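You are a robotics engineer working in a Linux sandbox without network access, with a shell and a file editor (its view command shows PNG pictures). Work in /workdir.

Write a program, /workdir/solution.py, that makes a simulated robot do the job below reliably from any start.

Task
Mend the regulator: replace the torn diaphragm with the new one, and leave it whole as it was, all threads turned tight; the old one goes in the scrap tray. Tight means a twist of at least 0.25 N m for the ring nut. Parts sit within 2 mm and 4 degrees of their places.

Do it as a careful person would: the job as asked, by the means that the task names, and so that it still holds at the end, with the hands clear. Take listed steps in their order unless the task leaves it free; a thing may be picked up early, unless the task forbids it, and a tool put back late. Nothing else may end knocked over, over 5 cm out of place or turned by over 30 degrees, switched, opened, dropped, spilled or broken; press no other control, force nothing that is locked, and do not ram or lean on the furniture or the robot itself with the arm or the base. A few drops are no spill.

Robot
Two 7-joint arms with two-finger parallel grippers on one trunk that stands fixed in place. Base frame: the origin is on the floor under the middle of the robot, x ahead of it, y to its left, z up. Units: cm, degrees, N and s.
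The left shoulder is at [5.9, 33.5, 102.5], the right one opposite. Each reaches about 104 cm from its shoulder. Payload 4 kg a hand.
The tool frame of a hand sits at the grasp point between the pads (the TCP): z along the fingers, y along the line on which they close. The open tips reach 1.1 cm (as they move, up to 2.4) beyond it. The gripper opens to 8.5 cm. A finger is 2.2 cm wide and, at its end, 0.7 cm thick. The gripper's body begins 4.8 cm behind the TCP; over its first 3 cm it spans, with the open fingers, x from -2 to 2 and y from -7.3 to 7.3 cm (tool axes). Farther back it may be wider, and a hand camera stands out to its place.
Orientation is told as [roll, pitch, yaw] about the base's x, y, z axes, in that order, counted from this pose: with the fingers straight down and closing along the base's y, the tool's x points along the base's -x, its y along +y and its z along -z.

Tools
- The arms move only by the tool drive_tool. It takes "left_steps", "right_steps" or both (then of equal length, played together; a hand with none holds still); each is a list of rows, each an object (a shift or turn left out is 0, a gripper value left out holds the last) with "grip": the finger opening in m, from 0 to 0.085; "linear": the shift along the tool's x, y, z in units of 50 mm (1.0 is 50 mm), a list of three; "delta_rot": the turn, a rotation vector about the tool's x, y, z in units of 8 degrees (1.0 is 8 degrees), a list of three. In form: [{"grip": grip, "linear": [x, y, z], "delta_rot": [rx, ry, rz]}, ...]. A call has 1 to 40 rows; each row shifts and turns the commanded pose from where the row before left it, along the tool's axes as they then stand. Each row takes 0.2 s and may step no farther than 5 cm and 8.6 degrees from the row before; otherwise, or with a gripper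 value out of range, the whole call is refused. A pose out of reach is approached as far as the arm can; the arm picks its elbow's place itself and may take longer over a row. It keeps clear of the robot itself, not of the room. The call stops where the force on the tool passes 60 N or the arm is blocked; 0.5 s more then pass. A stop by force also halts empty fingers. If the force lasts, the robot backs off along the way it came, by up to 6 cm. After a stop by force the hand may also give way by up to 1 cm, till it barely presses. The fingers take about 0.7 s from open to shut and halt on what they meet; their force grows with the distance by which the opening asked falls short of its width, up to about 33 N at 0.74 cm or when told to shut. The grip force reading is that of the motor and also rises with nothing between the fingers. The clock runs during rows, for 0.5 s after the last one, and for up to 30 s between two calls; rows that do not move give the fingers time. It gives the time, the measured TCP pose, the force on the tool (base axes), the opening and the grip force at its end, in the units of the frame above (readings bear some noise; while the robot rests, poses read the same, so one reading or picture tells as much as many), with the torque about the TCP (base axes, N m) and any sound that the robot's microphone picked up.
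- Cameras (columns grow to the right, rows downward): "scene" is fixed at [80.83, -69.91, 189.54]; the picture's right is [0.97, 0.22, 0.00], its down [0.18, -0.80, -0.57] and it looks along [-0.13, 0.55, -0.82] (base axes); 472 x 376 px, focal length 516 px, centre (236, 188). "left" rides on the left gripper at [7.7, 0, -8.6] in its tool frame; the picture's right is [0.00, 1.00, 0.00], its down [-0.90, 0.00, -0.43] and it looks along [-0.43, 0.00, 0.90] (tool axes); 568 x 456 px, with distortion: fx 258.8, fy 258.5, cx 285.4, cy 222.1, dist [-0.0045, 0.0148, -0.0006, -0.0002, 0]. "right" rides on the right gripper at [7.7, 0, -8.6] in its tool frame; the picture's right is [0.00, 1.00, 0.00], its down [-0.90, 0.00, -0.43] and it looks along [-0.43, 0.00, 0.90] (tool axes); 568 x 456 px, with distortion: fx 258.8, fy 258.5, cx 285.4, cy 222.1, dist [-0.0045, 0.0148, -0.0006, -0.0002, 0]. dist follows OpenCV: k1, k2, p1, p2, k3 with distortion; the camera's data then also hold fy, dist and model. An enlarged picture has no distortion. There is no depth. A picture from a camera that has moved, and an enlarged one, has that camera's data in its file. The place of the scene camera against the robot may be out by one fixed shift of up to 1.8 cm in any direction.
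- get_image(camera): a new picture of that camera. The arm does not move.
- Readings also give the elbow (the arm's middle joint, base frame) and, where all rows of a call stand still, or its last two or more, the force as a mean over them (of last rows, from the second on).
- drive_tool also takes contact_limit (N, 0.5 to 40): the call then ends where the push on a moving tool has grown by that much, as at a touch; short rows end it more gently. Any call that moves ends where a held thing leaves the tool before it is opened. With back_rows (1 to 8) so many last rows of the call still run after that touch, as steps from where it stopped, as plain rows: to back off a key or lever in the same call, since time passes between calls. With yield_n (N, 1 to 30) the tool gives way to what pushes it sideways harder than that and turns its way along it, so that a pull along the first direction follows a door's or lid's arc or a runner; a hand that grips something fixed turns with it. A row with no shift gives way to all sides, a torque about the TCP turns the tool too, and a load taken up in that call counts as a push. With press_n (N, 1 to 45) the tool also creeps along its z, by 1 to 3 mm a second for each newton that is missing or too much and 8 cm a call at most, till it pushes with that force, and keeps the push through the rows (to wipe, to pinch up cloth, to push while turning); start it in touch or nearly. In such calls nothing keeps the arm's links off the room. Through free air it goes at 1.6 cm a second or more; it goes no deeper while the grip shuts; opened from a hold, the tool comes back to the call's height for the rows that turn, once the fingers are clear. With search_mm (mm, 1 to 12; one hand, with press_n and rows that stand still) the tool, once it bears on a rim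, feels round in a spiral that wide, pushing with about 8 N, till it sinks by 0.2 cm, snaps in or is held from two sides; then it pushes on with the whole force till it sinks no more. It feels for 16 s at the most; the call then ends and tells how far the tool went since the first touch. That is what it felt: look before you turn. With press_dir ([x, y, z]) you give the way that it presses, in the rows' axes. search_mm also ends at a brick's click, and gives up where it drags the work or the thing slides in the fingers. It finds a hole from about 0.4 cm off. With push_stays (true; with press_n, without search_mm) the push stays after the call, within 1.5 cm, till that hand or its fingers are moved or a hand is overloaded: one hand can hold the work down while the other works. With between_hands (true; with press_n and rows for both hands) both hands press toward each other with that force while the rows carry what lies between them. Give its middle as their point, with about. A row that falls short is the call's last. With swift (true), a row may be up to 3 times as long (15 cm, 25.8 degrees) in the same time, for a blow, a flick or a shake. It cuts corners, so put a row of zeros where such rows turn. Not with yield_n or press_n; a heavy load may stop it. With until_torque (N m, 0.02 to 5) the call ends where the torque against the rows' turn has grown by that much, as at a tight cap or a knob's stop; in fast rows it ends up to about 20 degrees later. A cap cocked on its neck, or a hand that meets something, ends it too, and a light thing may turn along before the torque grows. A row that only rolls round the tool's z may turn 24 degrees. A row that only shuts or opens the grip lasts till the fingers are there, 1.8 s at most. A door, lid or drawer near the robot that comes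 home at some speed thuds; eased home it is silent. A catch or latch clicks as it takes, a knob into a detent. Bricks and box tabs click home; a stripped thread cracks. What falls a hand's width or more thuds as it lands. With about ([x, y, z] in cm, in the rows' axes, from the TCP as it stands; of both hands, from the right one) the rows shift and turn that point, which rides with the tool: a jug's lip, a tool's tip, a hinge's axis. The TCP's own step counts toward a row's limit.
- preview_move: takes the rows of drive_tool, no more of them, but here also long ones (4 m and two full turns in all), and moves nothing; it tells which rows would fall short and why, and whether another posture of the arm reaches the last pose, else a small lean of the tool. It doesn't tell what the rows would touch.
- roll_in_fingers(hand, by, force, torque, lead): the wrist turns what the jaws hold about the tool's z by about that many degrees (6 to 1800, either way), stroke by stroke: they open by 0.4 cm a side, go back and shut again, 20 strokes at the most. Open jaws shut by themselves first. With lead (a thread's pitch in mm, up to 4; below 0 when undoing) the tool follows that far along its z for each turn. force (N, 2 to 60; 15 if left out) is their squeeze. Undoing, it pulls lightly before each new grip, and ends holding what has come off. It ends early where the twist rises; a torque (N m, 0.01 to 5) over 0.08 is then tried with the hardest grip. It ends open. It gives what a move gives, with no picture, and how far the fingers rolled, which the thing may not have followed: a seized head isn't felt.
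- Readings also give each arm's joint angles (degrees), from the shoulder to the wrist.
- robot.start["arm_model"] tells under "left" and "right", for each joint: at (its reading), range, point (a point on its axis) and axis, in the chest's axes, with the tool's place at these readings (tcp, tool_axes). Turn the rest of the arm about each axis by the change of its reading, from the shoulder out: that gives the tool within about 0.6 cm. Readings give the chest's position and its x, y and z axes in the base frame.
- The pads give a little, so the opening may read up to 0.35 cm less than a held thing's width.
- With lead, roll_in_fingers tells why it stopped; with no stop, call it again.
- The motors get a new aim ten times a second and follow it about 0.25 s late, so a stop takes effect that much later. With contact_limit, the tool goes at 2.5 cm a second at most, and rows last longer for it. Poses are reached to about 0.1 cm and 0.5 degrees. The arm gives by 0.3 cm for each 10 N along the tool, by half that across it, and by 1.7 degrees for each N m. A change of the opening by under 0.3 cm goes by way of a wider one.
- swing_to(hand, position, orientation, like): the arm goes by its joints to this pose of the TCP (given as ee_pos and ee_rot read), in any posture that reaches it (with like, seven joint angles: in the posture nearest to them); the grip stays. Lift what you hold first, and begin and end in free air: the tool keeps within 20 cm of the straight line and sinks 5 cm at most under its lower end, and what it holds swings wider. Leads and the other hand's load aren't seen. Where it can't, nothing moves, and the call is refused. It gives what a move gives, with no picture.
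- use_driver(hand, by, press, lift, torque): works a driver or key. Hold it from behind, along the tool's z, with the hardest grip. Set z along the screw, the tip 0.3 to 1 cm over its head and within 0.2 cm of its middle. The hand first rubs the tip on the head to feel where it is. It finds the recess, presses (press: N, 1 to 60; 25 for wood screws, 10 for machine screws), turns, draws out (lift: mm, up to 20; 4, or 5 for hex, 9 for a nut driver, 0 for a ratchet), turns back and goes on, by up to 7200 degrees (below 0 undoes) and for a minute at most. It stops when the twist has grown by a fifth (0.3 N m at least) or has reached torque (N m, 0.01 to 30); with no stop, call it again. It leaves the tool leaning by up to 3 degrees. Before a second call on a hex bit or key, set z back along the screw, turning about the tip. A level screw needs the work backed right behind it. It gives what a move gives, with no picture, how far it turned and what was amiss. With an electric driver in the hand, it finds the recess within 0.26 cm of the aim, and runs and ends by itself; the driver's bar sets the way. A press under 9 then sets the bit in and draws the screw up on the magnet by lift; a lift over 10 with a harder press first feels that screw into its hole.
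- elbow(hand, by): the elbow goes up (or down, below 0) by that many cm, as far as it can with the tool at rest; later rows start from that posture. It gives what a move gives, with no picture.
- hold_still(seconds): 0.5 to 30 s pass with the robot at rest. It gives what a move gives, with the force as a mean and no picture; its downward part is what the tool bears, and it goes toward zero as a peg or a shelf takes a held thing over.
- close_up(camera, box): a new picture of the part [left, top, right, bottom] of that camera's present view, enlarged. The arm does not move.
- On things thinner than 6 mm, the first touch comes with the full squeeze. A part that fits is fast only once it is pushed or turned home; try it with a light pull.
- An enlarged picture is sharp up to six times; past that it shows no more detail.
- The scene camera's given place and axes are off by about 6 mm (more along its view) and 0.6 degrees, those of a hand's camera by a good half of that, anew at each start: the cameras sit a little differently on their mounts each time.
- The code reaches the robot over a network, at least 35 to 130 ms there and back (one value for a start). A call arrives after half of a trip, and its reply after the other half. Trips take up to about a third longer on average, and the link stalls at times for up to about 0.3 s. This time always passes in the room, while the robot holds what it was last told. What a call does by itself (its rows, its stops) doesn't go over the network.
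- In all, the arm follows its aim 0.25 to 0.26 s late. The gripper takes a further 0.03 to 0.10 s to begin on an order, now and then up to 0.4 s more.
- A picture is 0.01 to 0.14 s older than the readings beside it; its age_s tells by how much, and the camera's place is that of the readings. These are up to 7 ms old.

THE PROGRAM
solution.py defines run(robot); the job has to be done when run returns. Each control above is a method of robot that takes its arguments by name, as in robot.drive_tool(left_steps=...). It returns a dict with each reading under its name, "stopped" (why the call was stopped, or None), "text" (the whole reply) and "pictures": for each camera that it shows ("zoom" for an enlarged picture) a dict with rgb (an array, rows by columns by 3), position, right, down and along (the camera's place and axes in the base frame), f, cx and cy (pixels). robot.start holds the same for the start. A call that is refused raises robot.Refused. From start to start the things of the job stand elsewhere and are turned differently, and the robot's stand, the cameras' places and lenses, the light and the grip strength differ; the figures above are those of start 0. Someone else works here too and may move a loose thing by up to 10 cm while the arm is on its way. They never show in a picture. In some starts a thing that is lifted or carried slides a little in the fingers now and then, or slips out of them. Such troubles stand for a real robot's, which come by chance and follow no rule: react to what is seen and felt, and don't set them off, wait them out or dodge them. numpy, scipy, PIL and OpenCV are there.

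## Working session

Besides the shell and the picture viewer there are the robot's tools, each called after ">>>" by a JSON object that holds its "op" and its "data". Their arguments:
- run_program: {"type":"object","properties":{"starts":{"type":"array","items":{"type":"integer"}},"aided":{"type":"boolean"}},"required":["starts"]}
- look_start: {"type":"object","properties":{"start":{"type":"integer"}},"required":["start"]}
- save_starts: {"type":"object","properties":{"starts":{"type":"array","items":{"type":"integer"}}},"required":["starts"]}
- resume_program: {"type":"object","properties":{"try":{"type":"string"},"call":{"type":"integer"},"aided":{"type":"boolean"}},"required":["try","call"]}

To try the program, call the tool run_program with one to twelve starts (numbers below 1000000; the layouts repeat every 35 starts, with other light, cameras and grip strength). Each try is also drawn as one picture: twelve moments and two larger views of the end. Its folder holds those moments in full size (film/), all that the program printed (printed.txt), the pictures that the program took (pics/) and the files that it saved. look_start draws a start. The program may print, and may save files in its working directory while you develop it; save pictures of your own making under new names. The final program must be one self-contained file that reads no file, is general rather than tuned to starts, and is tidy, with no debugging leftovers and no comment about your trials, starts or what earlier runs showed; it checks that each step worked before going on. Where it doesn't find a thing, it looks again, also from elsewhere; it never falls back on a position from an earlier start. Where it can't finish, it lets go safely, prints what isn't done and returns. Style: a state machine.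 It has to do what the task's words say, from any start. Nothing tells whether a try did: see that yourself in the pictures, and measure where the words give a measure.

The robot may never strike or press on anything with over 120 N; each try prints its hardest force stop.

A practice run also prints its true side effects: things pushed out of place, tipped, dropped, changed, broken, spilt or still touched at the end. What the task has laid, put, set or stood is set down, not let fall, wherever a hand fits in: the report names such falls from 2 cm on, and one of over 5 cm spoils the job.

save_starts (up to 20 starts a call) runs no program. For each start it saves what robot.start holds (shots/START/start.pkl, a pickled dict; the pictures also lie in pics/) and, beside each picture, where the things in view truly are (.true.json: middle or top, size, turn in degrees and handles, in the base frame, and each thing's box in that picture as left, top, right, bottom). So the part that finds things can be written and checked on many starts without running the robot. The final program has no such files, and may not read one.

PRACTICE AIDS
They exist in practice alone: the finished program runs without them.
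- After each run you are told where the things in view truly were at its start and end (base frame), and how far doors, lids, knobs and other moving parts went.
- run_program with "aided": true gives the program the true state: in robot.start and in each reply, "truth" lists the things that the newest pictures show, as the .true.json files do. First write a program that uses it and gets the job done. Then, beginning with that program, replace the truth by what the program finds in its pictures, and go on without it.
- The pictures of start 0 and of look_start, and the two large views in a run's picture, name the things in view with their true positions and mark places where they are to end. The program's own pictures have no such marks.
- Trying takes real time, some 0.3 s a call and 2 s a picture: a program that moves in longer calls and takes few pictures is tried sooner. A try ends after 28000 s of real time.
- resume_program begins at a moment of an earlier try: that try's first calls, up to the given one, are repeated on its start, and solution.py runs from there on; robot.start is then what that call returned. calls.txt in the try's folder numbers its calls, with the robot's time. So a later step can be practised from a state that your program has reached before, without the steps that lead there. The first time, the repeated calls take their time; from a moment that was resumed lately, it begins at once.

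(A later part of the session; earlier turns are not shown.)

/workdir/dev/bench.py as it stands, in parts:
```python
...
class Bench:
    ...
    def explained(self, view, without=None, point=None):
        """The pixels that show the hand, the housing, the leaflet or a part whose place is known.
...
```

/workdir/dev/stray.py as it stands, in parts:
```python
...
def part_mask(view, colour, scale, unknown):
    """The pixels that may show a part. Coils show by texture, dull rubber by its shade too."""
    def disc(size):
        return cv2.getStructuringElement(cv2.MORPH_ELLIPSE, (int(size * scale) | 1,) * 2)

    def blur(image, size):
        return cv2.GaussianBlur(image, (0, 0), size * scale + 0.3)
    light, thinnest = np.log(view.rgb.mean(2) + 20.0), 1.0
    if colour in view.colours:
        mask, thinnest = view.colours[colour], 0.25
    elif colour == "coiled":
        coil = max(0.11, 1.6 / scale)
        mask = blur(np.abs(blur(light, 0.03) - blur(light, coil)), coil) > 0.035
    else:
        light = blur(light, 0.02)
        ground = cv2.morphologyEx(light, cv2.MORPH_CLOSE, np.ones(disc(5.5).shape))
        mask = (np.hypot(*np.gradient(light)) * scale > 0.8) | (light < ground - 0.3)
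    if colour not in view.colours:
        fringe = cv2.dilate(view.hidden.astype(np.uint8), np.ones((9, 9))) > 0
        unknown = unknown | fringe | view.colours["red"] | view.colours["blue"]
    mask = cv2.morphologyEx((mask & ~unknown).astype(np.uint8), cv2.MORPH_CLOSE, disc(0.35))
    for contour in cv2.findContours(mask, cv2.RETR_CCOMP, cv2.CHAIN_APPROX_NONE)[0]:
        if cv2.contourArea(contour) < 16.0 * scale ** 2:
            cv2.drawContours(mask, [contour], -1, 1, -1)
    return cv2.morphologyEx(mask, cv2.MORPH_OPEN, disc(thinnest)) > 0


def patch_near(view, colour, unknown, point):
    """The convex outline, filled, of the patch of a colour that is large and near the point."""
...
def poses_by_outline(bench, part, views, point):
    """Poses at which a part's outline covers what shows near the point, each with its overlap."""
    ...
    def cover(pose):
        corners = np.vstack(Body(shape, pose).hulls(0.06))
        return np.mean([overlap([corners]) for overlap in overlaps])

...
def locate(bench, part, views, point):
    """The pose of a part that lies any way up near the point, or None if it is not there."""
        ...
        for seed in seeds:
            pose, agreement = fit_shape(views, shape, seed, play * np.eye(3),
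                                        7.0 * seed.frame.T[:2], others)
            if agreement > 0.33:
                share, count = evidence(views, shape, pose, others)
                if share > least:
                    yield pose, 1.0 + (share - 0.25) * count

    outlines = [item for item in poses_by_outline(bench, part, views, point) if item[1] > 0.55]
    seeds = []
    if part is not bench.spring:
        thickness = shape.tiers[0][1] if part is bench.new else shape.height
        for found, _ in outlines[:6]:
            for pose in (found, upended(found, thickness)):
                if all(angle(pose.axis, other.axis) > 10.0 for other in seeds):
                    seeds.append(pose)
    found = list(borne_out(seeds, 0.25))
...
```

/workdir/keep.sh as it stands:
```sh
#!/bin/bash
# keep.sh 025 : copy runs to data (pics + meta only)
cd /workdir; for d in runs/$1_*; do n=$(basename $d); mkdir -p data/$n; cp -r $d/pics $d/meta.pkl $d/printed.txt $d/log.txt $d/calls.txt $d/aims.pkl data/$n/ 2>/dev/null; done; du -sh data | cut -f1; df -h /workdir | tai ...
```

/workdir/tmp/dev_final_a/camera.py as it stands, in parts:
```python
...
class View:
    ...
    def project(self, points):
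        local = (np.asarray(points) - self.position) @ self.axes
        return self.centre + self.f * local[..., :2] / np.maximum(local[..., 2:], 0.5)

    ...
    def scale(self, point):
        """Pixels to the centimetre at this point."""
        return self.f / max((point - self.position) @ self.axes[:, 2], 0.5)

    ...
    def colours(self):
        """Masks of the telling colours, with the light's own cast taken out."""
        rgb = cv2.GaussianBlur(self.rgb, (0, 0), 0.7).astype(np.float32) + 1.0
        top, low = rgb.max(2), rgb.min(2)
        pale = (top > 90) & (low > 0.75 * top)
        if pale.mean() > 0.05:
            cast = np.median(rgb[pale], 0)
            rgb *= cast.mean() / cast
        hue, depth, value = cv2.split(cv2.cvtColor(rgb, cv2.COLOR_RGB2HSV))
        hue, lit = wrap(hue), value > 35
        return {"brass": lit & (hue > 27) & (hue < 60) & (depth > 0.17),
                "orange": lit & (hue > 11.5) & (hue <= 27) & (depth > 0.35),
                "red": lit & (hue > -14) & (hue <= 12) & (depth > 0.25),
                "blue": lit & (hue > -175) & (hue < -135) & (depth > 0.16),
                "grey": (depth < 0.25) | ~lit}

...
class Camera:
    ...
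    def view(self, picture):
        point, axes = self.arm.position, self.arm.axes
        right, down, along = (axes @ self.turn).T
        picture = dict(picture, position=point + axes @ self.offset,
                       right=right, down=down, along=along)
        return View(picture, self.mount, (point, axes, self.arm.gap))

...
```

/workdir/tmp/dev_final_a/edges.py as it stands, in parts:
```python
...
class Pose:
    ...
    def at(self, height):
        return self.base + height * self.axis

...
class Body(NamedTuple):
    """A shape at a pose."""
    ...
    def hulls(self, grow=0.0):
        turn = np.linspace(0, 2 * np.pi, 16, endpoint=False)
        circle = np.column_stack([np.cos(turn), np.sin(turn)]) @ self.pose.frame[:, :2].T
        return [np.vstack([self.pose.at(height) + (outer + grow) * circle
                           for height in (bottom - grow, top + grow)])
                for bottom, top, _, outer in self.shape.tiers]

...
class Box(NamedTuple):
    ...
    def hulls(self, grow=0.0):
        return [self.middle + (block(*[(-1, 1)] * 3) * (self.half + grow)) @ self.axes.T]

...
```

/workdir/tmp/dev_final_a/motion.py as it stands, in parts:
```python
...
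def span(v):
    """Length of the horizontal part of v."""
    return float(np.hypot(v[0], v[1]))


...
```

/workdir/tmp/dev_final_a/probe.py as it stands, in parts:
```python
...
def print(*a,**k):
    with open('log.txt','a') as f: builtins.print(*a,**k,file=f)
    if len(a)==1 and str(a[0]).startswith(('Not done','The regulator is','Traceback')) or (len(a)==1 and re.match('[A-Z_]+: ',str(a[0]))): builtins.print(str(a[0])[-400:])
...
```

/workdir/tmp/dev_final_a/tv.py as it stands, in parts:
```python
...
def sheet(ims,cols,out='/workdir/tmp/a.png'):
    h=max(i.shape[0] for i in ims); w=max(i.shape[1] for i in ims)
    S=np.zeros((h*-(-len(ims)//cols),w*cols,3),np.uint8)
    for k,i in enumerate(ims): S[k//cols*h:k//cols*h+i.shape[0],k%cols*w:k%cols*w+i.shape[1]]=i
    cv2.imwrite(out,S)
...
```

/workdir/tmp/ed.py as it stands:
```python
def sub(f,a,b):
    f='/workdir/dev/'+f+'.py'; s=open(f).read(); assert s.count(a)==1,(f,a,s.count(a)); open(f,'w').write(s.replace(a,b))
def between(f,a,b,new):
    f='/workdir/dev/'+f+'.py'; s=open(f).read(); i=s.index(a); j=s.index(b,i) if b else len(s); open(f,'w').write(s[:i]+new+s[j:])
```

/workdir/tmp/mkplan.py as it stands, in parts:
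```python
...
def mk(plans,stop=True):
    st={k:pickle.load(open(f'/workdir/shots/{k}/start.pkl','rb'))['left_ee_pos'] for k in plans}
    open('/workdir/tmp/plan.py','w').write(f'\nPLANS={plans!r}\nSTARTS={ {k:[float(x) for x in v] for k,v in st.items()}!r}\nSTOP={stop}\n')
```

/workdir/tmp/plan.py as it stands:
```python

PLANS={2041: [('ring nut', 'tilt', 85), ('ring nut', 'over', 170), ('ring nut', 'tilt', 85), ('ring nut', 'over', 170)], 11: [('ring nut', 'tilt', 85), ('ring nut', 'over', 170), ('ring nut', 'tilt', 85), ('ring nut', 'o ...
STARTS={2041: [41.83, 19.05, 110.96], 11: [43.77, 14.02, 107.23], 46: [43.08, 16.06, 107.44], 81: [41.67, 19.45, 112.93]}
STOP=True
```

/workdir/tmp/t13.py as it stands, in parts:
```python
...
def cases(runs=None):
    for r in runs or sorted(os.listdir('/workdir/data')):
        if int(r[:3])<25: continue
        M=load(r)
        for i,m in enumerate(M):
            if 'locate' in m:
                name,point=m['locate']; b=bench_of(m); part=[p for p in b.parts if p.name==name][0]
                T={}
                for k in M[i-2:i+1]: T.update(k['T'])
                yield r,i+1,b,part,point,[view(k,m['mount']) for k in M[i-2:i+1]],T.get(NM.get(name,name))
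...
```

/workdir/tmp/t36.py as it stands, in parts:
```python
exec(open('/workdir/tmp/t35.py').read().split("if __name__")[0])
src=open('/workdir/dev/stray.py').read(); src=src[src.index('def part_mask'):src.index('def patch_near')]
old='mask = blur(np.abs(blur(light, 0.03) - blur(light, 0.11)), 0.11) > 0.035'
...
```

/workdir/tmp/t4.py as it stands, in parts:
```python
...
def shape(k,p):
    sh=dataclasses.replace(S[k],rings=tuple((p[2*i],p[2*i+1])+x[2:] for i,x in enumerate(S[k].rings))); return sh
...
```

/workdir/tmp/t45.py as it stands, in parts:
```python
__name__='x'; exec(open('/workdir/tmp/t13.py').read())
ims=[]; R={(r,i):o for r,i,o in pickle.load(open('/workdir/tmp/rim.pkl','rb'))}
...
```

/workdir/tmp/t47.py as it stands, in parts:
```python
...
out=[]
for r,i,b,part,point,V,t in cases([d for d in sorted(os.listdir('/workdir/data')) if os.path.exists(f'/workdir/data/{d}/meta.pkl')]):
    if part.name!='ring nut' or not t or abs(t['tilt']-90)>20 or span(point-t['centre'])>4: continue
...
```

View /workdir/tmp/a.png

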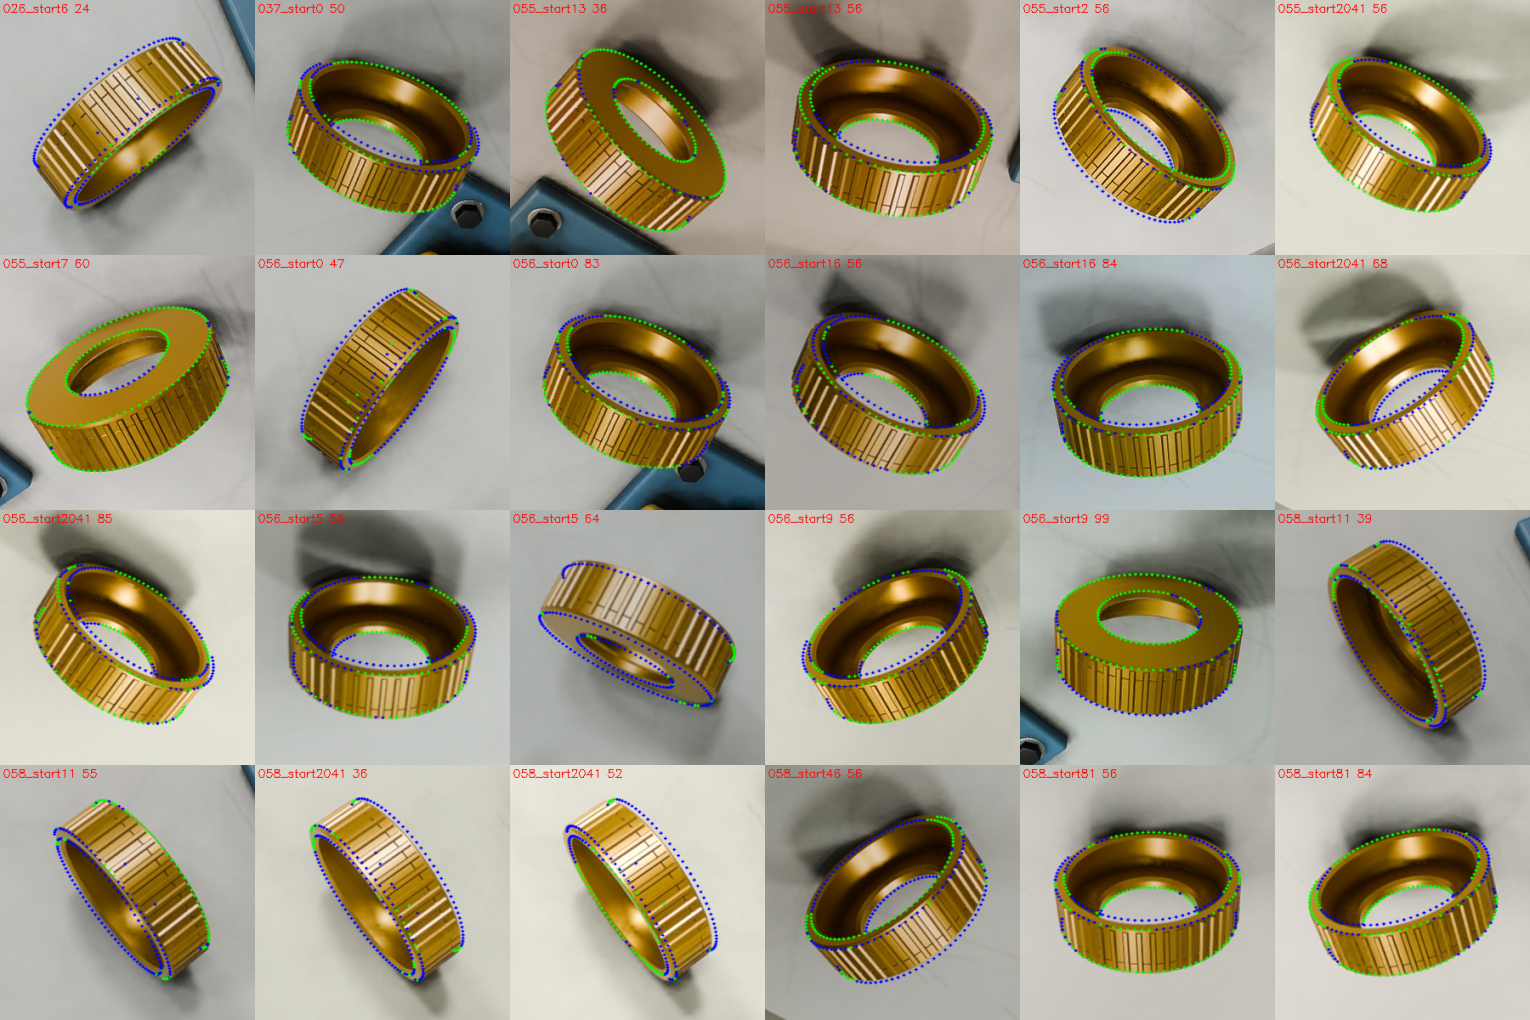

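```bash
cd /workdir && cat > tmp/t49.py <<'EOF'
__name__='x'; exec(open('/workdir/tmp/t13.py').read())
if sys.argv[1]=='old':
    for _f in ['motion','camera','edges','shapes','find','bench','stray']: exec(open(f'/workdir/tmp/dev_final_a/{_f}.py').read())
for r,i,b,part,point,V,t in cases([d for d in sorted(os.listdir('/workdir/data')) if os.path.exists(f'/workdir/data/{d}/meta.pkl')]):
    p=locate(b,part,V,point)
    c=p and np.mean([np.vstack(Body(part.shape,p).hulls()).min(0),np.vstack(Body(part.shape,p).hulls()).max(0)],0)
    print(r,i,part.name.replace(' ','_'),'None None' if p is None else '%s %.0f'%('%.2f'%np.linalg.norm(c-t['centre']) if t else 'nan',p.tilt),t and t['tilt'],t and '%.1f'%span(point-t['centre']),flush=True)
EOF
export OMP_NUM_THREADS=1; (timeout 570 python3 tmp/t49.py old > tmp/o_old.txt 2>&1 &) ; timeout 570 python3 tmp/t49.py new > tmp/o_new.txt 2>&1; wc -l tmp/o_old.txt tmp/o_new.txt
```

```text
  188 tmp/o_old.txt
  190 tmp/o_new.txt
  378 total
```

```bash
cd /workdir && tail -1 tmp/o_new.txt; paste tmp/o_old.txt tmp/o_new.txt | awk 'NF==14{ if (($4=="None")!=($11=="None") || ($4!="None" && (($4-$11)^2>0.01 || ($5-$12)^2>25))) print }'; echo; awk '($4=="None" && $7<3 && $7!="None") || ($4!="None" && $4!="nan" && ($4>0.5 || ($5-$6)^2>150))' tmp/o_new.txt
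```

```text
043_start6 73 spring None None None None
026_start6 18 ring_nut 0.07 169 171 0.7	026_start6 18 ring_nut 0.18 171 171 0.7
032_start15 47 spring None None 90 8.9	032_start15 47 spring 0.22 90 90 8.9
036_start48 22 bonnet 0.50 2 0 0.1	036_start48 22 bonnet 0.31 1 0 0.1

032_start0 19 bonnet 0.70 100 100 0.2
032_start0 24 bonnet 0.56 100 100 0.3
033_start1 70 spring None None 38 1.5
035_start12 34 new_diaphragm 0.73 129 130 0.8
035_start12 39 new_diaphragm 0.73 128 129 0.9
035_start12 48 bonnet 0.63 100 100 10.4
035_start12 56 bonnet 0.69 100 100 0.5
035_start14 38 bonnet 0.92 33 32 0.9
035_start3 39 bonnet 0.51 100 100 0.5
037_start1 24 bonnet 0.64 100 100 0.8
037_start12 34 bonnet 0.53 99 100 0.6
037_start14 34 bonnet 0.54 99 100 0.2
037_start14 41 bonnet 0.56 100 100 0.1
037_start14 46 bonnet 0.59 100 100 0.4
037_start16 34 bonnet 0.53 99 100 0.4
037_start16 39 bonnet 0.60 99 100 1.0
037_start16 44 bonnet 0.57 100 100 0.2
038_start78 46 bonnet None None 0 1.7
```

```bash
cd /workdir/tmp && python3 -c "
from mkplan import mk
p=[('ring nut','tilt',85),('ring nut','over',170)]*2
mk({2041:p,11:p,5:p,13:p,14:p})" && cd .. && ./build.sh dev/probe.py dev/tumble.py dev/release.py tmp/plan.py
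```

```text
2455 solution.py
```

>>> {"op": "run_program", "data": {"starts": [2041,11,5,13,14], "aided": true}}

```text
start 2041: the program ran to its end; ended at 550 s after 342 calls; force stops 0; side effects: none; picture: runs/059_start2041/film.png
truly, at the start (base frame, cm): diaphragm middle [57.6, -10.3, 75.1], turned 19.0 degrees; bonnet middle [60.8, 1.4, 82.3], turned -45.0 degrees; ring nut middle [60.8, 1.4, 80.2], turned -45.0 degrees; scrap tray top [76.1, -17.0, 74.4], turned -84.0 degrees; scrap tray middle [76.1, -17.0, 75.2], turned -84.0 degrees
truly, at the end (base frame, cm): diaphragm middle [57.6, -10.3, 75.1], turned 19.0 degrees; bonnet middle [60.8, 1.5, 82.3], turned -42.0 degrees; ring nut middle [67.8, 16.4, 74.8], turned -24.0 degrees; scrap tray top [76.1, -17.0, 74.4], turned -84.0 degrees
LAY_ASIDE: something is in the way of the ring nut
LAY_ASIDE: the ring nut is not in the fingers
Not done: the new diaphragm is not in its place; the ring nut is not in its place; the torn diaphragm is not in the scrap tray; the ring nut is not tightened

start 11: the program ran to its end; ended at 615 s after 363 calls; force stops 0; side effects: none; picture: runs/059_start11/film.png
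truly, at the start (base frame, cm): diaphragm middle [57.6, -10.3, 75.1], turned 19.0 degrees; bonnet middle [60.8, 1.4, 82.3], turned -45.0 degrees; ring nut middle [60.8, 1.4, 80.2], turned -45.0 degrees; scrap tray top [76.1, -17.0, 74.4], turned -84.0 degrees
truly, at the end (base frame, cm): diaphragm middle [57.6, -10.3, 75.1], turned 19.0 degrees; bonnet middle [60.8, 1.4, 82.3], turned -45.0 degrees; ring nut middle [70.8, 6.4, 74.8], turned -171.0 degrees; scrap tray top [76.1, -17.0, 74.4], turned -84.0 degrees
LAY_ASIDE: the ring nut is not in the fingers
Not done: the new diaphragm is not in its place; the ring nut is not in its place; the torn diaphragm is not in the scrap tray; the ring nut is not tightened

start 5: the program ran to its end; ended at 603 s after 382 calls; force stops 0; side effects: none; picture: runs/059_start5/film.png
truly, at the start (base frame, cm): diaphragm middle [71.0, -20.5, 75.1], turned -146.0 degrees; bonnet middle [64.3, 5.0, 82.3], turned -45.0 degrees; ring nut middle [64.3, 5.0, 80.2], turned -45.0 degrees; scrap tray top [77.6, -7.6, 74.4], turned -44.0 degrees; scrap tray middle [77.6, -7.6, 75.2], turned -44.0 degrees
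truly, at the end (base frame, cm): diaphragm middle [71.0, -20.5, 75.1], turned -146.0 degrees; bonnet middle [64.3, 4.9, 82.3], turned -44.0 degrees; ring nut middle [69.9, 17.7, 74.8], turned -12.0 degrees; scrap tray top [77.6, -7.6, 74.4], turned -44.0 degrees
truly, parts that move: brown kit box inner wall turns from 90 (shut) to 0 (open) degrees: 0 at the start, 0 to 0 on the way, 0 at the end; brown kit box wall top turns from 90 (shut) to 0 (open) degrees: -0 at the start, -0 to -0 on the way, -0 at the end; brown kit box right front ear turns from 90 (shut) to 0 (open) degrees: -0 at the start, -0 to -0 on the way, -0 at the end
LAY_ASIDE: the ring nut is not in the fingers
Not done: the new diaphragm is not in its place; the ring nut is not in its place; the torn diaphragm is not in the scrap tray; the ring nut is not tightened

start 13: the program ran to its end; ended at 736 s after 418 calls; force stops 0; side effects: none; picture: runs/059_start13/film.png
truly, at the start (base frame, cm): diaphragm middle [67.9, 16.2, 75.1], turned -125.0 degrees; bonnet middle [64.3, 4.9, 82.3], turned -45.0 degrees; ring nut middle [64.3, 4.9, 80.2], turned -45.0 degrees; scrap tray top [73.4, -14.8, 74.4], turned 131.0 degrees
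truly, at the end (base frame, cm): diaphragm middle [67.9, 16.2, 75.1], turned -125.0 degrees; bonnet middle [64.3, 4.9, 82.3], turned -43.0 degrees; ring nut middle [61.8, -12.2, 74.8], turned 57.0 degrees; scrap tray top [73.4, -14.8, 74.4], turned 131.0 degrees
truly, parts that move: brown kit box inner wall turns from 90 (shut) to 0 (open) degrees: 0 at the start, 0 to 0 on the way, 0 at the end; brown kit box wall top turns from 90 (shut) to 0 (open) degrees: -0 at the start, -0 to -0 on the way, -0 at the end; brown kit box right front ear turns from 90 (shut) to 0 (open) degrees: -0 at the start, -0 to -0 on the way, -0 at the end; brown kit box front wall turns from 90 (shut) to 0 (open) degrees: -0 at the start, -0 to -0 on the way, -0 at the end; brown kit box left front ear turns from 90 (shut) to 0 (open) degrees: -0 at the start, -0 to -0 on the way, -0 at the end; brown kit box right side turns from 90 (shut) to 0 (open) degrees: 0 at the start, 0 to 0 on the way, 0 at the end; brown kit box left side turns from 90 (shut) to 0 (open) degrees: 0 at the start, 0 to 0 on the way, 0 at the end; brown kit box right back ear turns from 90 (shut) to 0 (open) degrees: 0 at the start, 0 to 0 on the way, 0 at the end
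SEARCH: the ring nut is nowhere to be seen
SEARCH: the ring nut is nowhere to be seen
SEARCH: the ring nut is nowhere to be seen
Not done: the new diaphragm is not in its place; the ring nut is not in its place; the torn diaphragm is not in the scrap tray; the ring nut is not tightened

start 14: the program ran to its end; ended at 586 s after 337 calls; force stops 0; side effects: none; picture: runs/059_start14/film.png
truly, at the start (base frame, cm): diaphragm middle [65.5, 31.2, 75.1], turned -144.0 degrees; bonnet middle [47.0, 44.0, 82.3], turned 0.0 degrees; ring nut middle [47.0, 44.0, 80.2], turned 0.0 degrees; scrap tray top [61.9, 48.2, 74.4], turned 143.0 degrees; regulator leaflet middle [51.2, 71.2, 87.3], turned -1.0 degrees; scrap tray middle [61.9, 48.2, 75.2], turned 143.0 degrees
truly, at the end (base frame, cm): diaphragm middle [65.5, 31.2, 75.1], turned -144.0 degrees; bonnet middle [47.1, 44.0, 82.3], turned 0.0 degrees; ring nut middle [57.8, 36.9, 74.8], turned -172.0 degrees; scrap tray top [61.9, 48.2, 74.4], turned 143.0 degrees
LAY_ASIDE: the ring nut is not in the fingers
Not done: the new diaphragm is not in its place; the ring nut is not in its place; the torn diaphragm is not in the scrap tray; the ring nut is not tightened
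```

```bash
cd /workdir && ./keep.sh 059 >/dev/null; for s in 13; do echo == $s; grep -v "fit#\|CARRY" data/059_start$s/log.txt | cut -c1-200 | sed 's/F \[.*//; s/  */ /g'; done; for s in 2041 11 5 14; do echo == $s; grep "SABOTAGE\|take \|drop\|CARRY.*stopped\|SNAP.*\(backed\|touch\)\|: the\|: some\|   !\|lower" data/059_start$s/log.txt | cut -c1-230 | sed 's/F \[.*//; s/  */ /g'; done
```

```text
== 13
0 SURVEY 
40 SEARCH new diaphragm
 LOCATE#18 new diaphragm at [67.92 16.05 74.48] -> (array([67.93, 16.19, 75.05]), 'tilt 1') true ([67.9, 16.2, 75.1], 0) 2.3s
63 UNSCREW 
 slot 135.0 true -45.0
156 LAY_ASIDE ring nut
 drop left [63.35 -7.05 73.98] slant -0 lean 0 twist 134
 lower -0.01
169 LAY_ASIDE bonnet
 SABOTAGE ring nut tilt 85
 take left ring nut w 5.7 lean0 60 tool lean 60
 gap 5.64
 drop left [63.35 -7.05 73.98] slant 60 lean 25 twist -100
 ! 186.9 ['stopped in row 18 (left hand): the held thing left the tool; the commanded pose is now the measured one']
 (sabotage) the ring nut is not in the fingers
191 SEARCH ring nut
 LOCATE#36 ring nut at [ 61.36 -12.08 74.48] -> None true ([61.8, -12.2, 74.8], 180) 0.9s
 LOCATE#47 ring nut at [ 89.93 -36.59 74.48] -> None true ([61.8, -12.2, 74.8], 180) 1.9s
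 LOCATE#52 ring nut at [66.22 -8.02 74.48] -> (array([ 61.88, -12.13, 74.77]), 'tilt 172') true ([61.8, -12.2, 74.8], 180) 3.0s
 LOCATE#55 ring nut at [ 61.88 -12.13 74.77] -> None true ([61.8, -12.2, 74.8], 180) 1.0s
SEARCH: the ring nut is nowhere to be seen
363 SEARCH ring nut
 LOCATE#62 ring nut at [ 61.61 -12.22 74.48] -> None true ([61.8, -12.2, 74.8], 180) 0.9s
 LOCATE#73 ring nut at [ 89.99 -36.6 74.48] -> None true ([61.8, -12.2, 74.8], 180) 2.2s
 LOCATE#78 ring nut at [ 65.56 -17.54 74.48] -> None true ([61.8, -12.2, 74.8], 180) 1.0s
 LOCATE#81 ring nut at [66.48 -6.66 74.48] -> (array([ 61.89, -12.16, 74.87]), 'tilt 171') true ([61.8, -12.2, 74.8], 180) 2.9s
 LOCATE#84 ring nut at [ 61.89 -12.16 74.87] -> None true ([61.8, -12.2, 74.8], 180) 0.9s
 LOCATE#87 ring nut at [ 66.12 -10.61 74.48] -> (array([ 61.83, -12.21, 74.85]), 'tilt 179') true ([61.8, -12.2, 74.8], 180) 2.0s
 LOCATE#90 ring nut at [ 61.83 -12.21 74.85] -> None true ([61.8, -12.2, 74.8], 180) 0.9s
SEARCH: the ring nut is nowhere to be seen
554 SEARCH ring nut
 LOCATE#97 ring nut at [ 61.57 -12.28 74.48] -> None true ([61.8, -12.2, 74.8], 180) 0.8s
 LOCATE#108 ring nut at [50.83 0.79 74.48] -> None true ([61.8, -12.2, 74.8], 180) 0.8s
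 LOCATE#111 ring nut at [ 89.95 -36.54 74.48] -> None true ([61.8, -12.2, 74.8], 180) 1.3s
 LOCATE#116 ring nut at [ 65.4 -17.49 74.48] -> None true ([61.8, -12.2, 74.8], 180) 1.2s
 LOCATE#119 ring nut at [66.17 -5.64 74.48] -> (array([ 61.85, -12.15, 74.85]), 'tilt 178') true ([61.8, -12.2, 74.8], 180) 4.3s
 LOCATE#122 ring nut at [ 61.85 -12.15 74.85] -> None true ([61.8, -12.2, 74.8], 180) 0.8s
SEARCH: the ring nut is nowhere to be seen
731 SEARCH ring nut
Not done: the new diaphragm is not in its place; the ring nut is not in its place; the torn diaphragm is not in the scrap tray; the ring nut is not tightened
cpu 49
== 2041
 drop left [70.83 6.43 73.98] slant -0 lean 0 twist 132
 lower -0.01
 SABOTAGE ring nut tilt 85
 take left ring nut w 5.7 lean0 60 tool lean 60
 drop left [70.83 6.43 73.98] slant 60 lean 25 twist -98
 SABOTAGE ring nut over 170
 take left ring nut w 5.7 lean0 -100 tool lean 17
 drop left [70.83 6.43 73.98] slant -100 lean 70 twist -23
 lower 0.38
 SNAP#39 touch thought 170 true ([70.8, 6.5, 75.7], 170) 
 SNAP#41 backed thought -1 true ([70.6, 6.4, 74.8], 180) 
 take left ring nut w 5.7 lean0 150 tool lean 30
 drop left [59.83 14.43 73.98] slant 150 lean 60 twist 55
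 lower 0.23
 SNAP#49 touch thought 90 true ([59.8, 14.5, 76.8], 90) 
 SNAP#51 backed thought -1 true ([59.6, 14.7, 76.9], 90) 
 take left ring nut w 5.7 lean0 40 tool lean 53
 drop left [70.83 6.43 73.98] slant 40 lean 30 twist 49
 lower 1.71
LAY_ASIDE: something is in the way of the ring nut
 drop left [67.83 16.43 73.98] slant 40 lean 30 twist 41
 ! 360.9 ['stopped in row 2 (left hand): the held thing left the tool; the commanded pose is now the measured one']
LAY_ASIDE: the ring nut is not in the fingers
 SABOTAGE ring nut tilt 85
 take left ring nut w 5.7 lean0 60 tool lean 60
 drop left [67.83 16.43 73.98] slant 60 lean 25 twist -75
 SABOTAGE ring nut over 170
 take left ring nut w 5.7 lean0 160 tool lean 20
 drop left [67.83 16.43 73.98] slant 160 lean 10 twist -103
 lower -0.42
 SNAP#71 touch thought 170 true ([67.9, 16.4, 74.8], 179) 
 SNAP#73 backed thought -1 true ([67.9, 16.4, 74.8], 180) 
 take left ring nut w 5.7 lean0 150 tool lean 30
 drop left [63.83 18.43 73.98] slant 150 lean 60 twist 60
 lower 0.11
 SNAP#81 touch thought 90 true ([63.8, 18.5, 76.8], 90) 
 SNAP#83 backed thought -1 true ([64.1, 18.2, 76.9], 90) 
 take left ring nut w 5.7 lean0 45 tool lean 47
 drop left [67.83 16.43 73.98] slant 45 lean 45 twist 55
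 lower -0.04
Not done: the new diaphragm is not in its place; the ring nut is not in its place; the torn diaphragm is not in the scrap tray; the ring nut is not tightened
== 11
 drop left [70.81 6.42 74.06] slant 0 lean 0 twist 132
 lower -0.02
 SABOTAGE ring nut tilt 85
 take left ring nut w 5.7 lean0 60 tool lean 60
 drop left [70.81 6.42 74.06] slant 60 lean 25 twist -98
 SABOTAGE ring nut over 170
 take left ring nut w 5.7 lean0 150 tool lean 30
 drop left [70.81 6.42 74.06] slant 150 lean 20 twist 129
 lower -0.47
 SNAP#39 touch thought 170 true ([70.9, 6.5, 74.8], 180) 
 SNAP#41 backed thought -1 true ([70.9, 6.5, 74.8], 180) 
 take left ring nut w 5.7 lean0 150 tool lean 30
LAY_ASIDE: the ring nut is not in the fingers
 take right ring nut w 5.7 lean0 150 tool lean 30
 drop right [46.81 1.42 74.06] slant 150 lean 60 twist -113
 lower 0.07
 SNAP#54 touch thought 90 true ([46.8, 1.4, 76.8], 90) 
 SNAP#56 backed thought -1 true ([46.9, 1.4, 76.9], 90) 
 take left ring nut w 5.7 lean0 45 tool lean 46
 drop left [70.81 6.42 74.06] slant 45 lean 35 twist -44
 lower -0.54
 SABOTAGE ring nut tilt 85
 take left ring nut w 5.7 lean0 60 tool lean 60
 drop left [70.81 6.42 74.06] slant 60 lean 25 twist -98
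 SABOTAGE ring nut over 170
 take left ring nut w 5.7 lean0 150 tool lean 30
 drop left [70.81 6.42 74.06] slant 150 lean 20 twist 129
 lower -0.44
 SNAP#72 touch thought 170 true ([70.9, 6.5, 74.8], 180) 
 SNAP#74 backed thought -1 true ([70.9, 6.5, 74.8], 180) 
 take left ring nut w 5.7 lean0 150 tool lean 30
 drop left [62.81 17.42 74.06] slant 150 lean 60 twist 63
 lower 0.08
 SNAP#82 touch thought 90 true ([62.8, 17.4, 76.8], 90) 
 SNAP#84 backed thought -1 true ([62.9, 17.4, 76.9], 90) 
 take left ring nut w 5.7 lean0 40 tool lean 52
 drop left [70.81 6.42 74.06] slant 40 lean 40 twist -28
 lower -0.14
Not done: the new diaphragm is not in its place; the ring nut is not in its place; the torn diaphragm is not in the scrap tray; the ring nut is not tightened
== 5
 drop left [72.35 10.98 73.98] slant 0 lean 0 twist 133
 lower 0.01
 SABOTAGE ring nut tilt 85
 take left ring nut w 5.7 lean0 60 tool lean 60
 drop left [72.35 10.98 73.98] slant 60 lean 25 twist 108
 SABOTAGE ring nut over 170
 take left ring nut w 5.7 lean0 150 tool lean 30
 drop left [72.35 10.98 73.98] slant 150 lean 20 twist 124
 lower -0.09
 SNAP#39 touch thought 170 true ([72.3, 10.9, 75.2], 176) 
 SNAP#41 backed thought -1 true ([72.4, 10.9, 74.8], 180) 
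 take left ring nut w 5.7 lean0 -150 tool lean 30
 drop left [71.35 15.98 73.98] slant -150 lean 30 twist 30
 lower -0.00
 SNAP#54 touch thought 180 true ([71.4, 15.9, 74.8], 180) 
 SNAP#56 backed thought -1 true ([71.4, 15.9, 74.8], 180) 
 take left ring nut w 5.7 lean0 150 tool lean 30
 drop left [67.35 21.98 73.98] slant 150 lean 60 twist -69
 lower 0.13
 SNAP#64 touch thought 90 true ([67.3, 21.9, 76.8], 90) 
 SNAP#66 backed thought -1 true ([67.4, 22.0, 76.8], 90) 
 take left ring nut w 5.7 lean0 70 tool lean 20
 drop left [72.35 10.98 73.98] slant 70 lean 70 twist -45
 lower 0.26
 SABOTAGE ring nut tilt 85
 take left ring nut w 5.7 lean0 60 tool lean 60
 drop left [72.35 10.98 73.98] slant 60 lean 25 twist 108
 SABOTAGE ring nut over 170
 take left ring nut w 5.7 lean0 150 tool lean 30
 drop left [72.35 10.98 73.98] slant 150 lean 20 twist 134
 lower 0.00
 SNAP#82 touch thought 170 true ([72.4, 10.9, 75.2], 176) 
 SNAP#84 backed thought -1 true ([72.4, 10.9, 74.8], 180) 
 take left ring nut w 5.7 lean0 150 tool lean 30
 drop left [67.35 21.98 73.98] slant 150 lean 60 twist -64
 lower 0.14
 SNAP#92 touch thought 90 true ([67.4, 21.9, 76.8], 90) 
 SNAP#94 backed thought -1 true ([67.3, 21.9, 76.8], 90) 
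 take left ring nut w 5.7 lean0 70 tool lean 20
 drop left [72.35 10.98 73.98] slant 70 lean 70 twist -56
 ! 569.8 ['stopped in row 12 (left hand): the held thing left the tool; the commanded pose is now the measured one']
 CARRY ring nut 12 rows 3.1s stopped in row 12 gap 0.02 32N [67.68 20.97 80.16] -> [71.9 12.76 78.78] [ 34.2 73.3 57.4 42.4 -35.7 88.5 73.5] -> [ 2. 70.2 16.6 73.3 -92.3 74.9 138.6]
LAY_ASIDE: the ring nut is not in the fingers
Not done: the new diaphragm is not in its place; the ring nut is not in its place; the torn diaphragm is not in the scrap tray; the ring nut is not tightened
== 14
 drop left [48.02 54. 73.95] slant 0 lean 0 twist 113
 lower 0.07
 SABOTAGE ring nut tilt 85
 take left ring nut w 5.7 lean0 60 tool lean 60
 drop left [48.02 54. 73.95] slant 60 lean 25 twist -42
 SABOTAGE ring nut over 170
 take left ring nut w 5.7 lean0 150 tool lean 30
 drop left [48.02 54. 73.95] slant 150 lean 20 twist -34
 lower -0.41
 SNAP#29 touch thought 170 true ([48.0, 54.0, 74.9], 179) 
 SNAP#31 backed thought -1 true ([48.1, 54.0, 74.8], 180) 
 take left ring nut w 5.7 lean0 150 tool lean 30
 drop left [58.02 37. 73.95] slant 150 lean 60 twist 32
 lower 0.15
 SNAP#39 touch thought 90 true ([57.9, 36.9, 76.8], 90) 
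 SNAP#41 backed thought -1 true ([58.0, 36.8, 76.9], 90) 
 take left ring nut w 5.7 lean0 50 tool lean 40
 drop left [51.02 54. 73.95] slant 50 lean 50 twist 129
 lower 0.11
 SABOTAGE ring nut tilt 85
 take left ring nut w 5.7 lean0 60 tool lean 60
 drop left [48.02 54. 73.95] slant 60 lean 25 twist -41
 SABOTAGE ring nut over 170
 take left ring nut w 5.7 lean0 140 tool lean 50
 drop left [48.02 54. 73.95] slant 140 lean 30 twist -41
 lower 0.02
 SNAP#57 touch thought 170 true ([48.2, 54.0, 75.2], 172) 
 SNAP#59 backed thought -1 true ([48.2, 54.0, 75.2], 172) 
 take left ring nut w 5.7 lean0 150 tool lean 30
LAY_ASIDE: the ring nut is not in the fingers
 take left ring nut w 5.7 lean0 160 tool lean 20
 drop left [58.02 37. 73.95] slant 160 lean 70 twist 29
 lower 0.15
 SNAP#72 touch thought 90 true ([58.0, 37.0, 76.8], 90) 
 SNAP#74 backed thought -1 true ([58.2, 36.8, 76.9], 90) 
 take left ring nut w 5.7 lean0 60 tool lean 30
 drop left [58.02 37. 73.95] slant 60 lean 60 twist 28
 lower 0.15
Not done: the new diaphragm is not in its place; the ring nut is not in its place; the torn diaphragm is not in the scrap tray; the ring nut is not tightened
```

```bash
cd /workdir && cat > tmp/t50.py <<'EOF'
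__name__='x'; exec(open('/workdir/tmp/t13.py').read())
ims=[]
for r,i,b,part,point,V,t in cases([sys.argv[1]]):
    if i not in map(int,sys.argv[2:]): continue
    o=poses_by_outline(b,part,V,point); print(i,[(p.at(part.shape.height/2),round(p.tilt),round(f,2)) for p,f in o])
    for v in V:
        u=b.explained(v,part,point); m=part_mask(v,part.colour,v.scale(point),u); pa=patch_near(v,part.colour,u,point)
        im=v.rgb[:,:,::-1].copy(); im[u]//=2
        for k,c in ((m,(0,255,0)),(pa,(0,0,255)),(v.cover([np.vstack(Body(part.shape,o[0][0]).hulls(.06))]) if o else None,(255,0,0))):
            if k is not None: cv2.drawContours(im,cv2.findContours(k.astype(np.uint8),cv2.RETR_LIST,cv2.CHAIN_APPROX_NONE)[0],-1,c,1)
        ims.append(im)
sheet(ims,3)
EOF
export OMP_NUM_THREADS=1; python3 tmp/t50.py 059_start13 36 52
```

```text
36 [(array([ 61.66, -12.25,  74.78]), 180, np.float64(0.53)), (array([ 61.66, -12.25,  74.77]), 0, np.float64(0.53)), (array([ 61.51, -12.35,  76.04]), 153, np.float64(0.51)), (array([ 61.51, -12.35,  76.04]), 27, np.float64(0.51)), (array([ 61.46, -12.4 ,  76.04]), 29, np.float64(0.51)), (array([ 61.01, -13.75,  76.7 ]), 90, np.float64(0.4)), (array([ 60.96, -13.75,  76.71]), 90, np.float64(0.4)), (array([ 61.01, -13.7 ,  76.71]), 90, np.float64(0.4))]
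52 [(array([ 62.55, -11.89,  74.77]), 0, np.float64(0.69)), (array([ 62.55, -11.89,  74.78]), 180, np.float64(0.69)), (array([ 62.55, -11.79,  74.99]), 36, np.float64(0.65)), (array([ 62.55, -11.79,  75.07]), 142, np.float64(0.65)), (array([ 62.65, -11.69,  75.07]), 41, np.float64(0.65)), (array([ 62.65, -12.39,  76.71]), 90, np.float64(0.52)), (array([ 62.65, -12.39,  76.71]), 90, np.float64(0.52)), (array([ 62.65, -12.39,  76.71]), 90, np.float64(0.52))]
```

View /workdir/tmp/a.png

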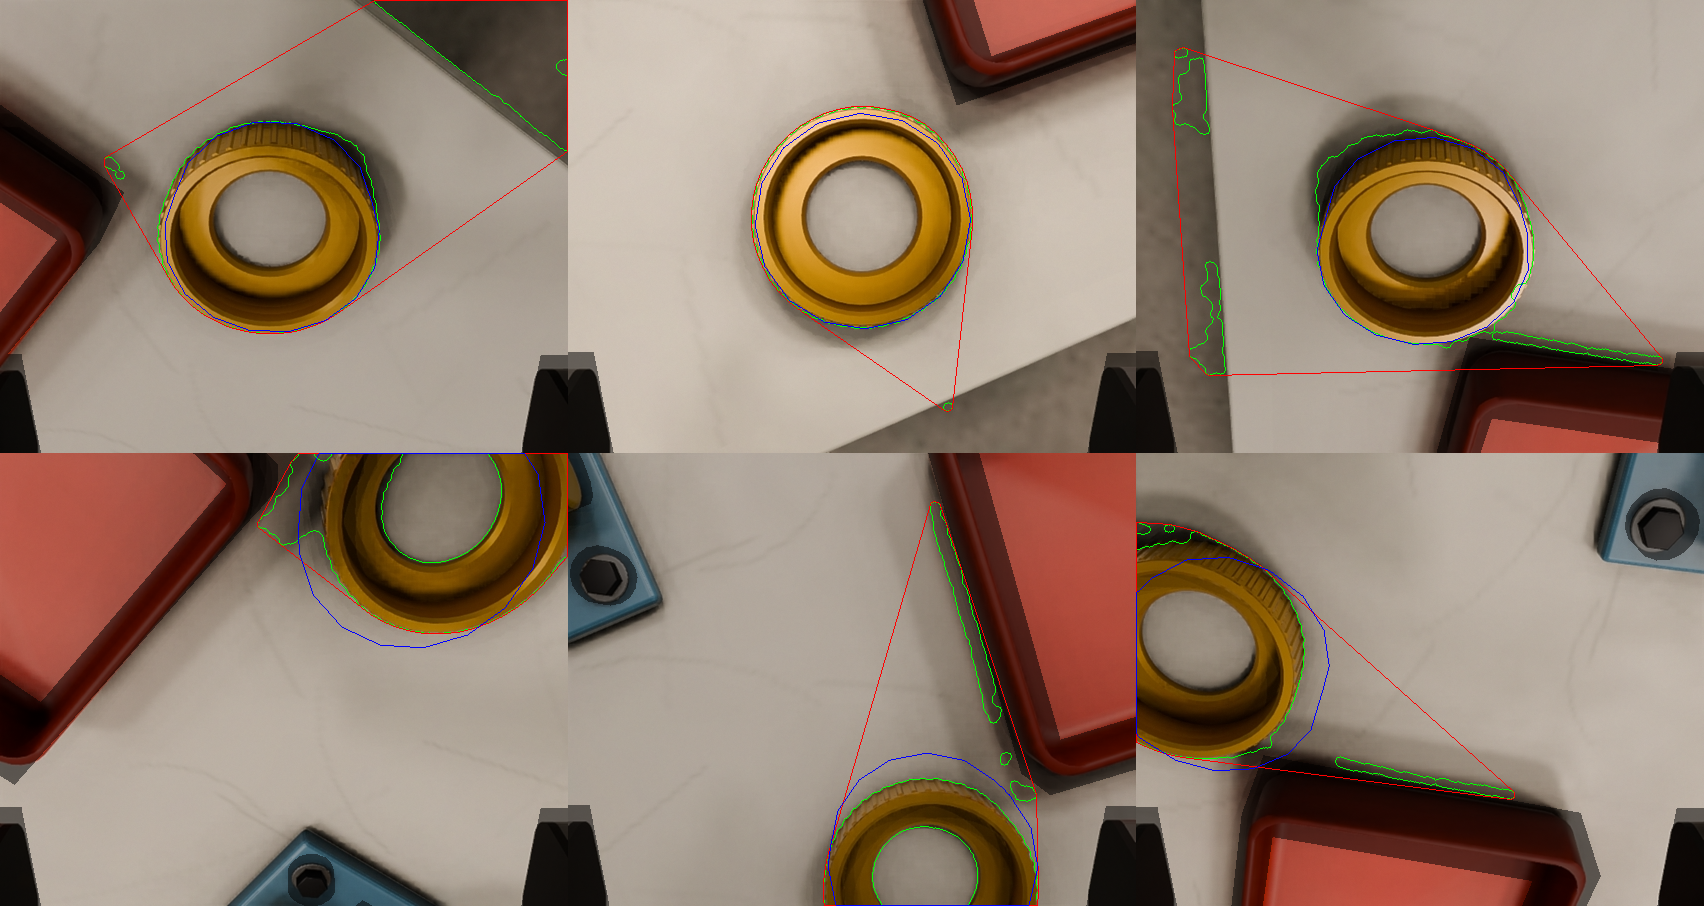

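```bash
cd /workdir && cat > tmp/t51.py <<'EOF'
# colour statistics inside / outside the located part
__name__='x'; exec(open('/workdir/tmp/t13.py').read())
H={}
def hsv(v):
    rgb=cv2.GaussianBlur(v.rgb,(0,0),.7).astype(np.float32)+1; top,low=rgb.max(2),rgb.min(2); pale=(top>90)&(low>.75*top); ref=170
    if pale.mean()>.05: cast=np.median(rgb[pale],0); rgb*=cast.mean()/cast; ref=cast.mean()
    h,d,val=cv2.split(cv2.cvtColor(rgb,cv2.COLOR_RGB2HSV)); return h,d,val/ref,pale.mean()
for r,i,b,part,point,V,t in cases([d for d in sorted(os.listdir('/workdir/data')) if os.path.exists(f'/workdir/data/{d}/meta.pkl')]):
    if part.colour not in('brass',) or not t or span(point-t['centre'])>3: continue
    c=np.array(t['centre'],float)
    for v in V:
        h,d,val,pm=hsv(v); u=b.explained(v,part,point); m=v.colours[part.colour]&~u
        yy,xx=np.mgrid[:m.shape[0],:m.shape[1]]; q=v.project(c); rr=np.hypot(xx-q[0],yy-q[1])/v.scale(c)
        ins=m&(rr<2.2); out=m&(rr>3.8)
        for k,mm in(('in',ins),('out',out)):
            H[k]=H.get(k,0)+np.histogram2d(d[mm],val[mm],[[.17,.2,.25,.3,.35,.4,.5,1.01],[0,.3,.5,.7,.85,1,1.15,9]])[0]
        if (out&(d<.35)).sum()/v.scale(c)**2>1 : print(r,i,part.name,'faint outside %.1f cm2, pale %.2f'%((out&(d<.35)).sum()/v.scale(c)**2,pm),np.percentile(d[out&(d<.35)],[50,95]),np.percentile(val[out&(d<.35)],[50,95]))
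for k in H: print(k); print((H[k]/1000).round().astype(int))
EOF
export OMP_NUM_THREADS=1; time python3 tmp/t51.py
```

```text
037_start15 24 ring nut faint outside 1.1 cm2, pale 0.71 [0.21 0.28] [0.33 0.54]
055_start7 40 ring nut faint outside 6.3 cm2, pale 0.86 [0.19 0.21] [0.66 0.74]
059_start13 36 ring nut faint outside 7.3 cm2, pale 0.69 [0.18 0.2 ] [0.38 0.5 ]
059_start13 36 ring nut faint outside 1.6 cm2, pale 0.65 [0.18 0.2 ] [0.47 0.57]
059_start13 55 ring nut faint outside 4.5 cm2, pale 0.69 [0.18 0.2 ] [0.39 0.51]
059_start13 55 ring nut faint outside 1.1 cm2, pale 0.64 [0.18 0.2 ] [0.47 0.57]
059_start13 62 ring nut faint outside 3.9 cm2, pale 0.70 [0.18 0.19] [0.37 0.49]
059_start13 62 ring nut faint outside 1.2 cm2, pale 0.64 [0.18 0.2 ] [0.46 0.55]
059_start13 84 ring nut faint outside 4.8 cm2, pale 0.69 [0.18 0.2 ] [0.39 0.51]
059_start13 90 ring nut faint outside 4.7 cm2, pale 0.70 [0.18 0.2 ] [0.37 0.51]
059_start13 97 ring nut faint outside 3.6 cm2, pale 0.70 [0.18 0.19] [0.37 0.51]
059_start13 97 ring nut faint outside 1.4 cm2, pale 0.63 [0.18 0.21] [0.47 0.58]
059_start13 122 ring nut faint outside 4.0 cm2, pale 0.70 [0.18 0.2 ] [0.39 0.5 ]
059_start13 122 ring nut faint outside 1.6 cm2, pale 0.62 [0.18 0.22] [0.47 0.56]
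in
[[   3    6    7    9    7   24   62]
 [   3    6   11   14   14   60  127]
 [   3    6   11   17   18   61  113]
 [   2    6   12   17   20   57  126]
 [   2    5   13   19   24   80  128]
 [   3    9   30   56   65  309  226]
 [ 148  450  944  710  899 1202  144]]
out
[[14 42 14  3  0  0  0]
 [ 3  4  3  1  1  1  0]
 [ 1  1  1  1  1  0  0]
 [ 1  1  1  1  1  1  0]
 [ 1  1  1  1  1  0  0]
 [ 1  2  2  1  2  1  0]
 [ 2  7 10  4  8 18  0]]
real	1m27.408s
user	1m18.136s
sys	0m7.030s
```

```bash
cd /workdir/tmp && cat > e.py <<'EOF'
from ed import *
sub('camera','''        if pale.mean() > 0.05:
            cast = np.median(rgb[pale], 0)
            rgb *= cast.mean() / cast
''','''        white = np.median(rgb[pale], 0) if pale.mean() > 0.05 else np.full(3, 170.0)
        rgb *= white.mean() / white
''')
sub('camera','''                "grey": (depth < 0.25) | ~lit}''','''                "grey": (depth < 0.25) | ~lit,
                "shade": (depth < 0.3) & (value < 0.85 * white.mean())}''')
sub('stray','''        mask, thinnest = view.colours[colour], 0.25''','''        mask, thinnest = view.colours[colour] & ~view.colours["shade"], 0.25''')
EOF
python3 e.py; cd ..; cat > tmp/t52.py <<'EOF'
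# all locate cases with a given gate; argv: gate, share k of 2
__name__='x'; exec(open('/workdir/tmp/t13.py').read())
exec(open('/workdir/dev/stray.py').read().replace('item[1] > 0.55','item[1] > '+sys.argv[1]))
_o=poses_by_outline; TOP=[0]
def poses_by_outline(*a):
    o=_o(*a); TOP[0]=o[0][1] if o else 0; return o
for n,(r,i,b,part,point,V,t) in enumerate(cases([d for d in sorted(os.listdir('/workdir/data')) if os.path.exists(f'/workdir/data/{d}/meta.pkl')][int(sys.argv[2])::2])):
    if part.name=='spring': continue
    p=locate(b,part,V,point)
    c=p and np.mean([np.vstack(Body(part.shape,p).hulls()).min(0),np.vstack(Body(part.shape,p).hulls()).max(0)],0)
    print(r,i,part.name.replace(' ','_'),'None None' if p is None else '%s %.0f'%('%.2f'%np.linalg.norm(c-t['centre']) if t else 'nan',p.tilt),t and t['tilt'],t and '%.1f'%span(point-t['centre']),'%.2f'%TOP[0],flush=True)
EOF
export OMP_NUM_THREADS=1; python3 tmp/t52.py 0.25 0 > tmp/g0.txt 2>&1 & python3 tmp/t52.py 0.25 1 > tmp/g1.txt 2>&1; wait; wc -l tmp/g0.txt tmp/g1.txt
```

```text
Still running in the background as job /tmp/bash_jobs.1000/b3d0cd9783d4 (pid 12528).
```

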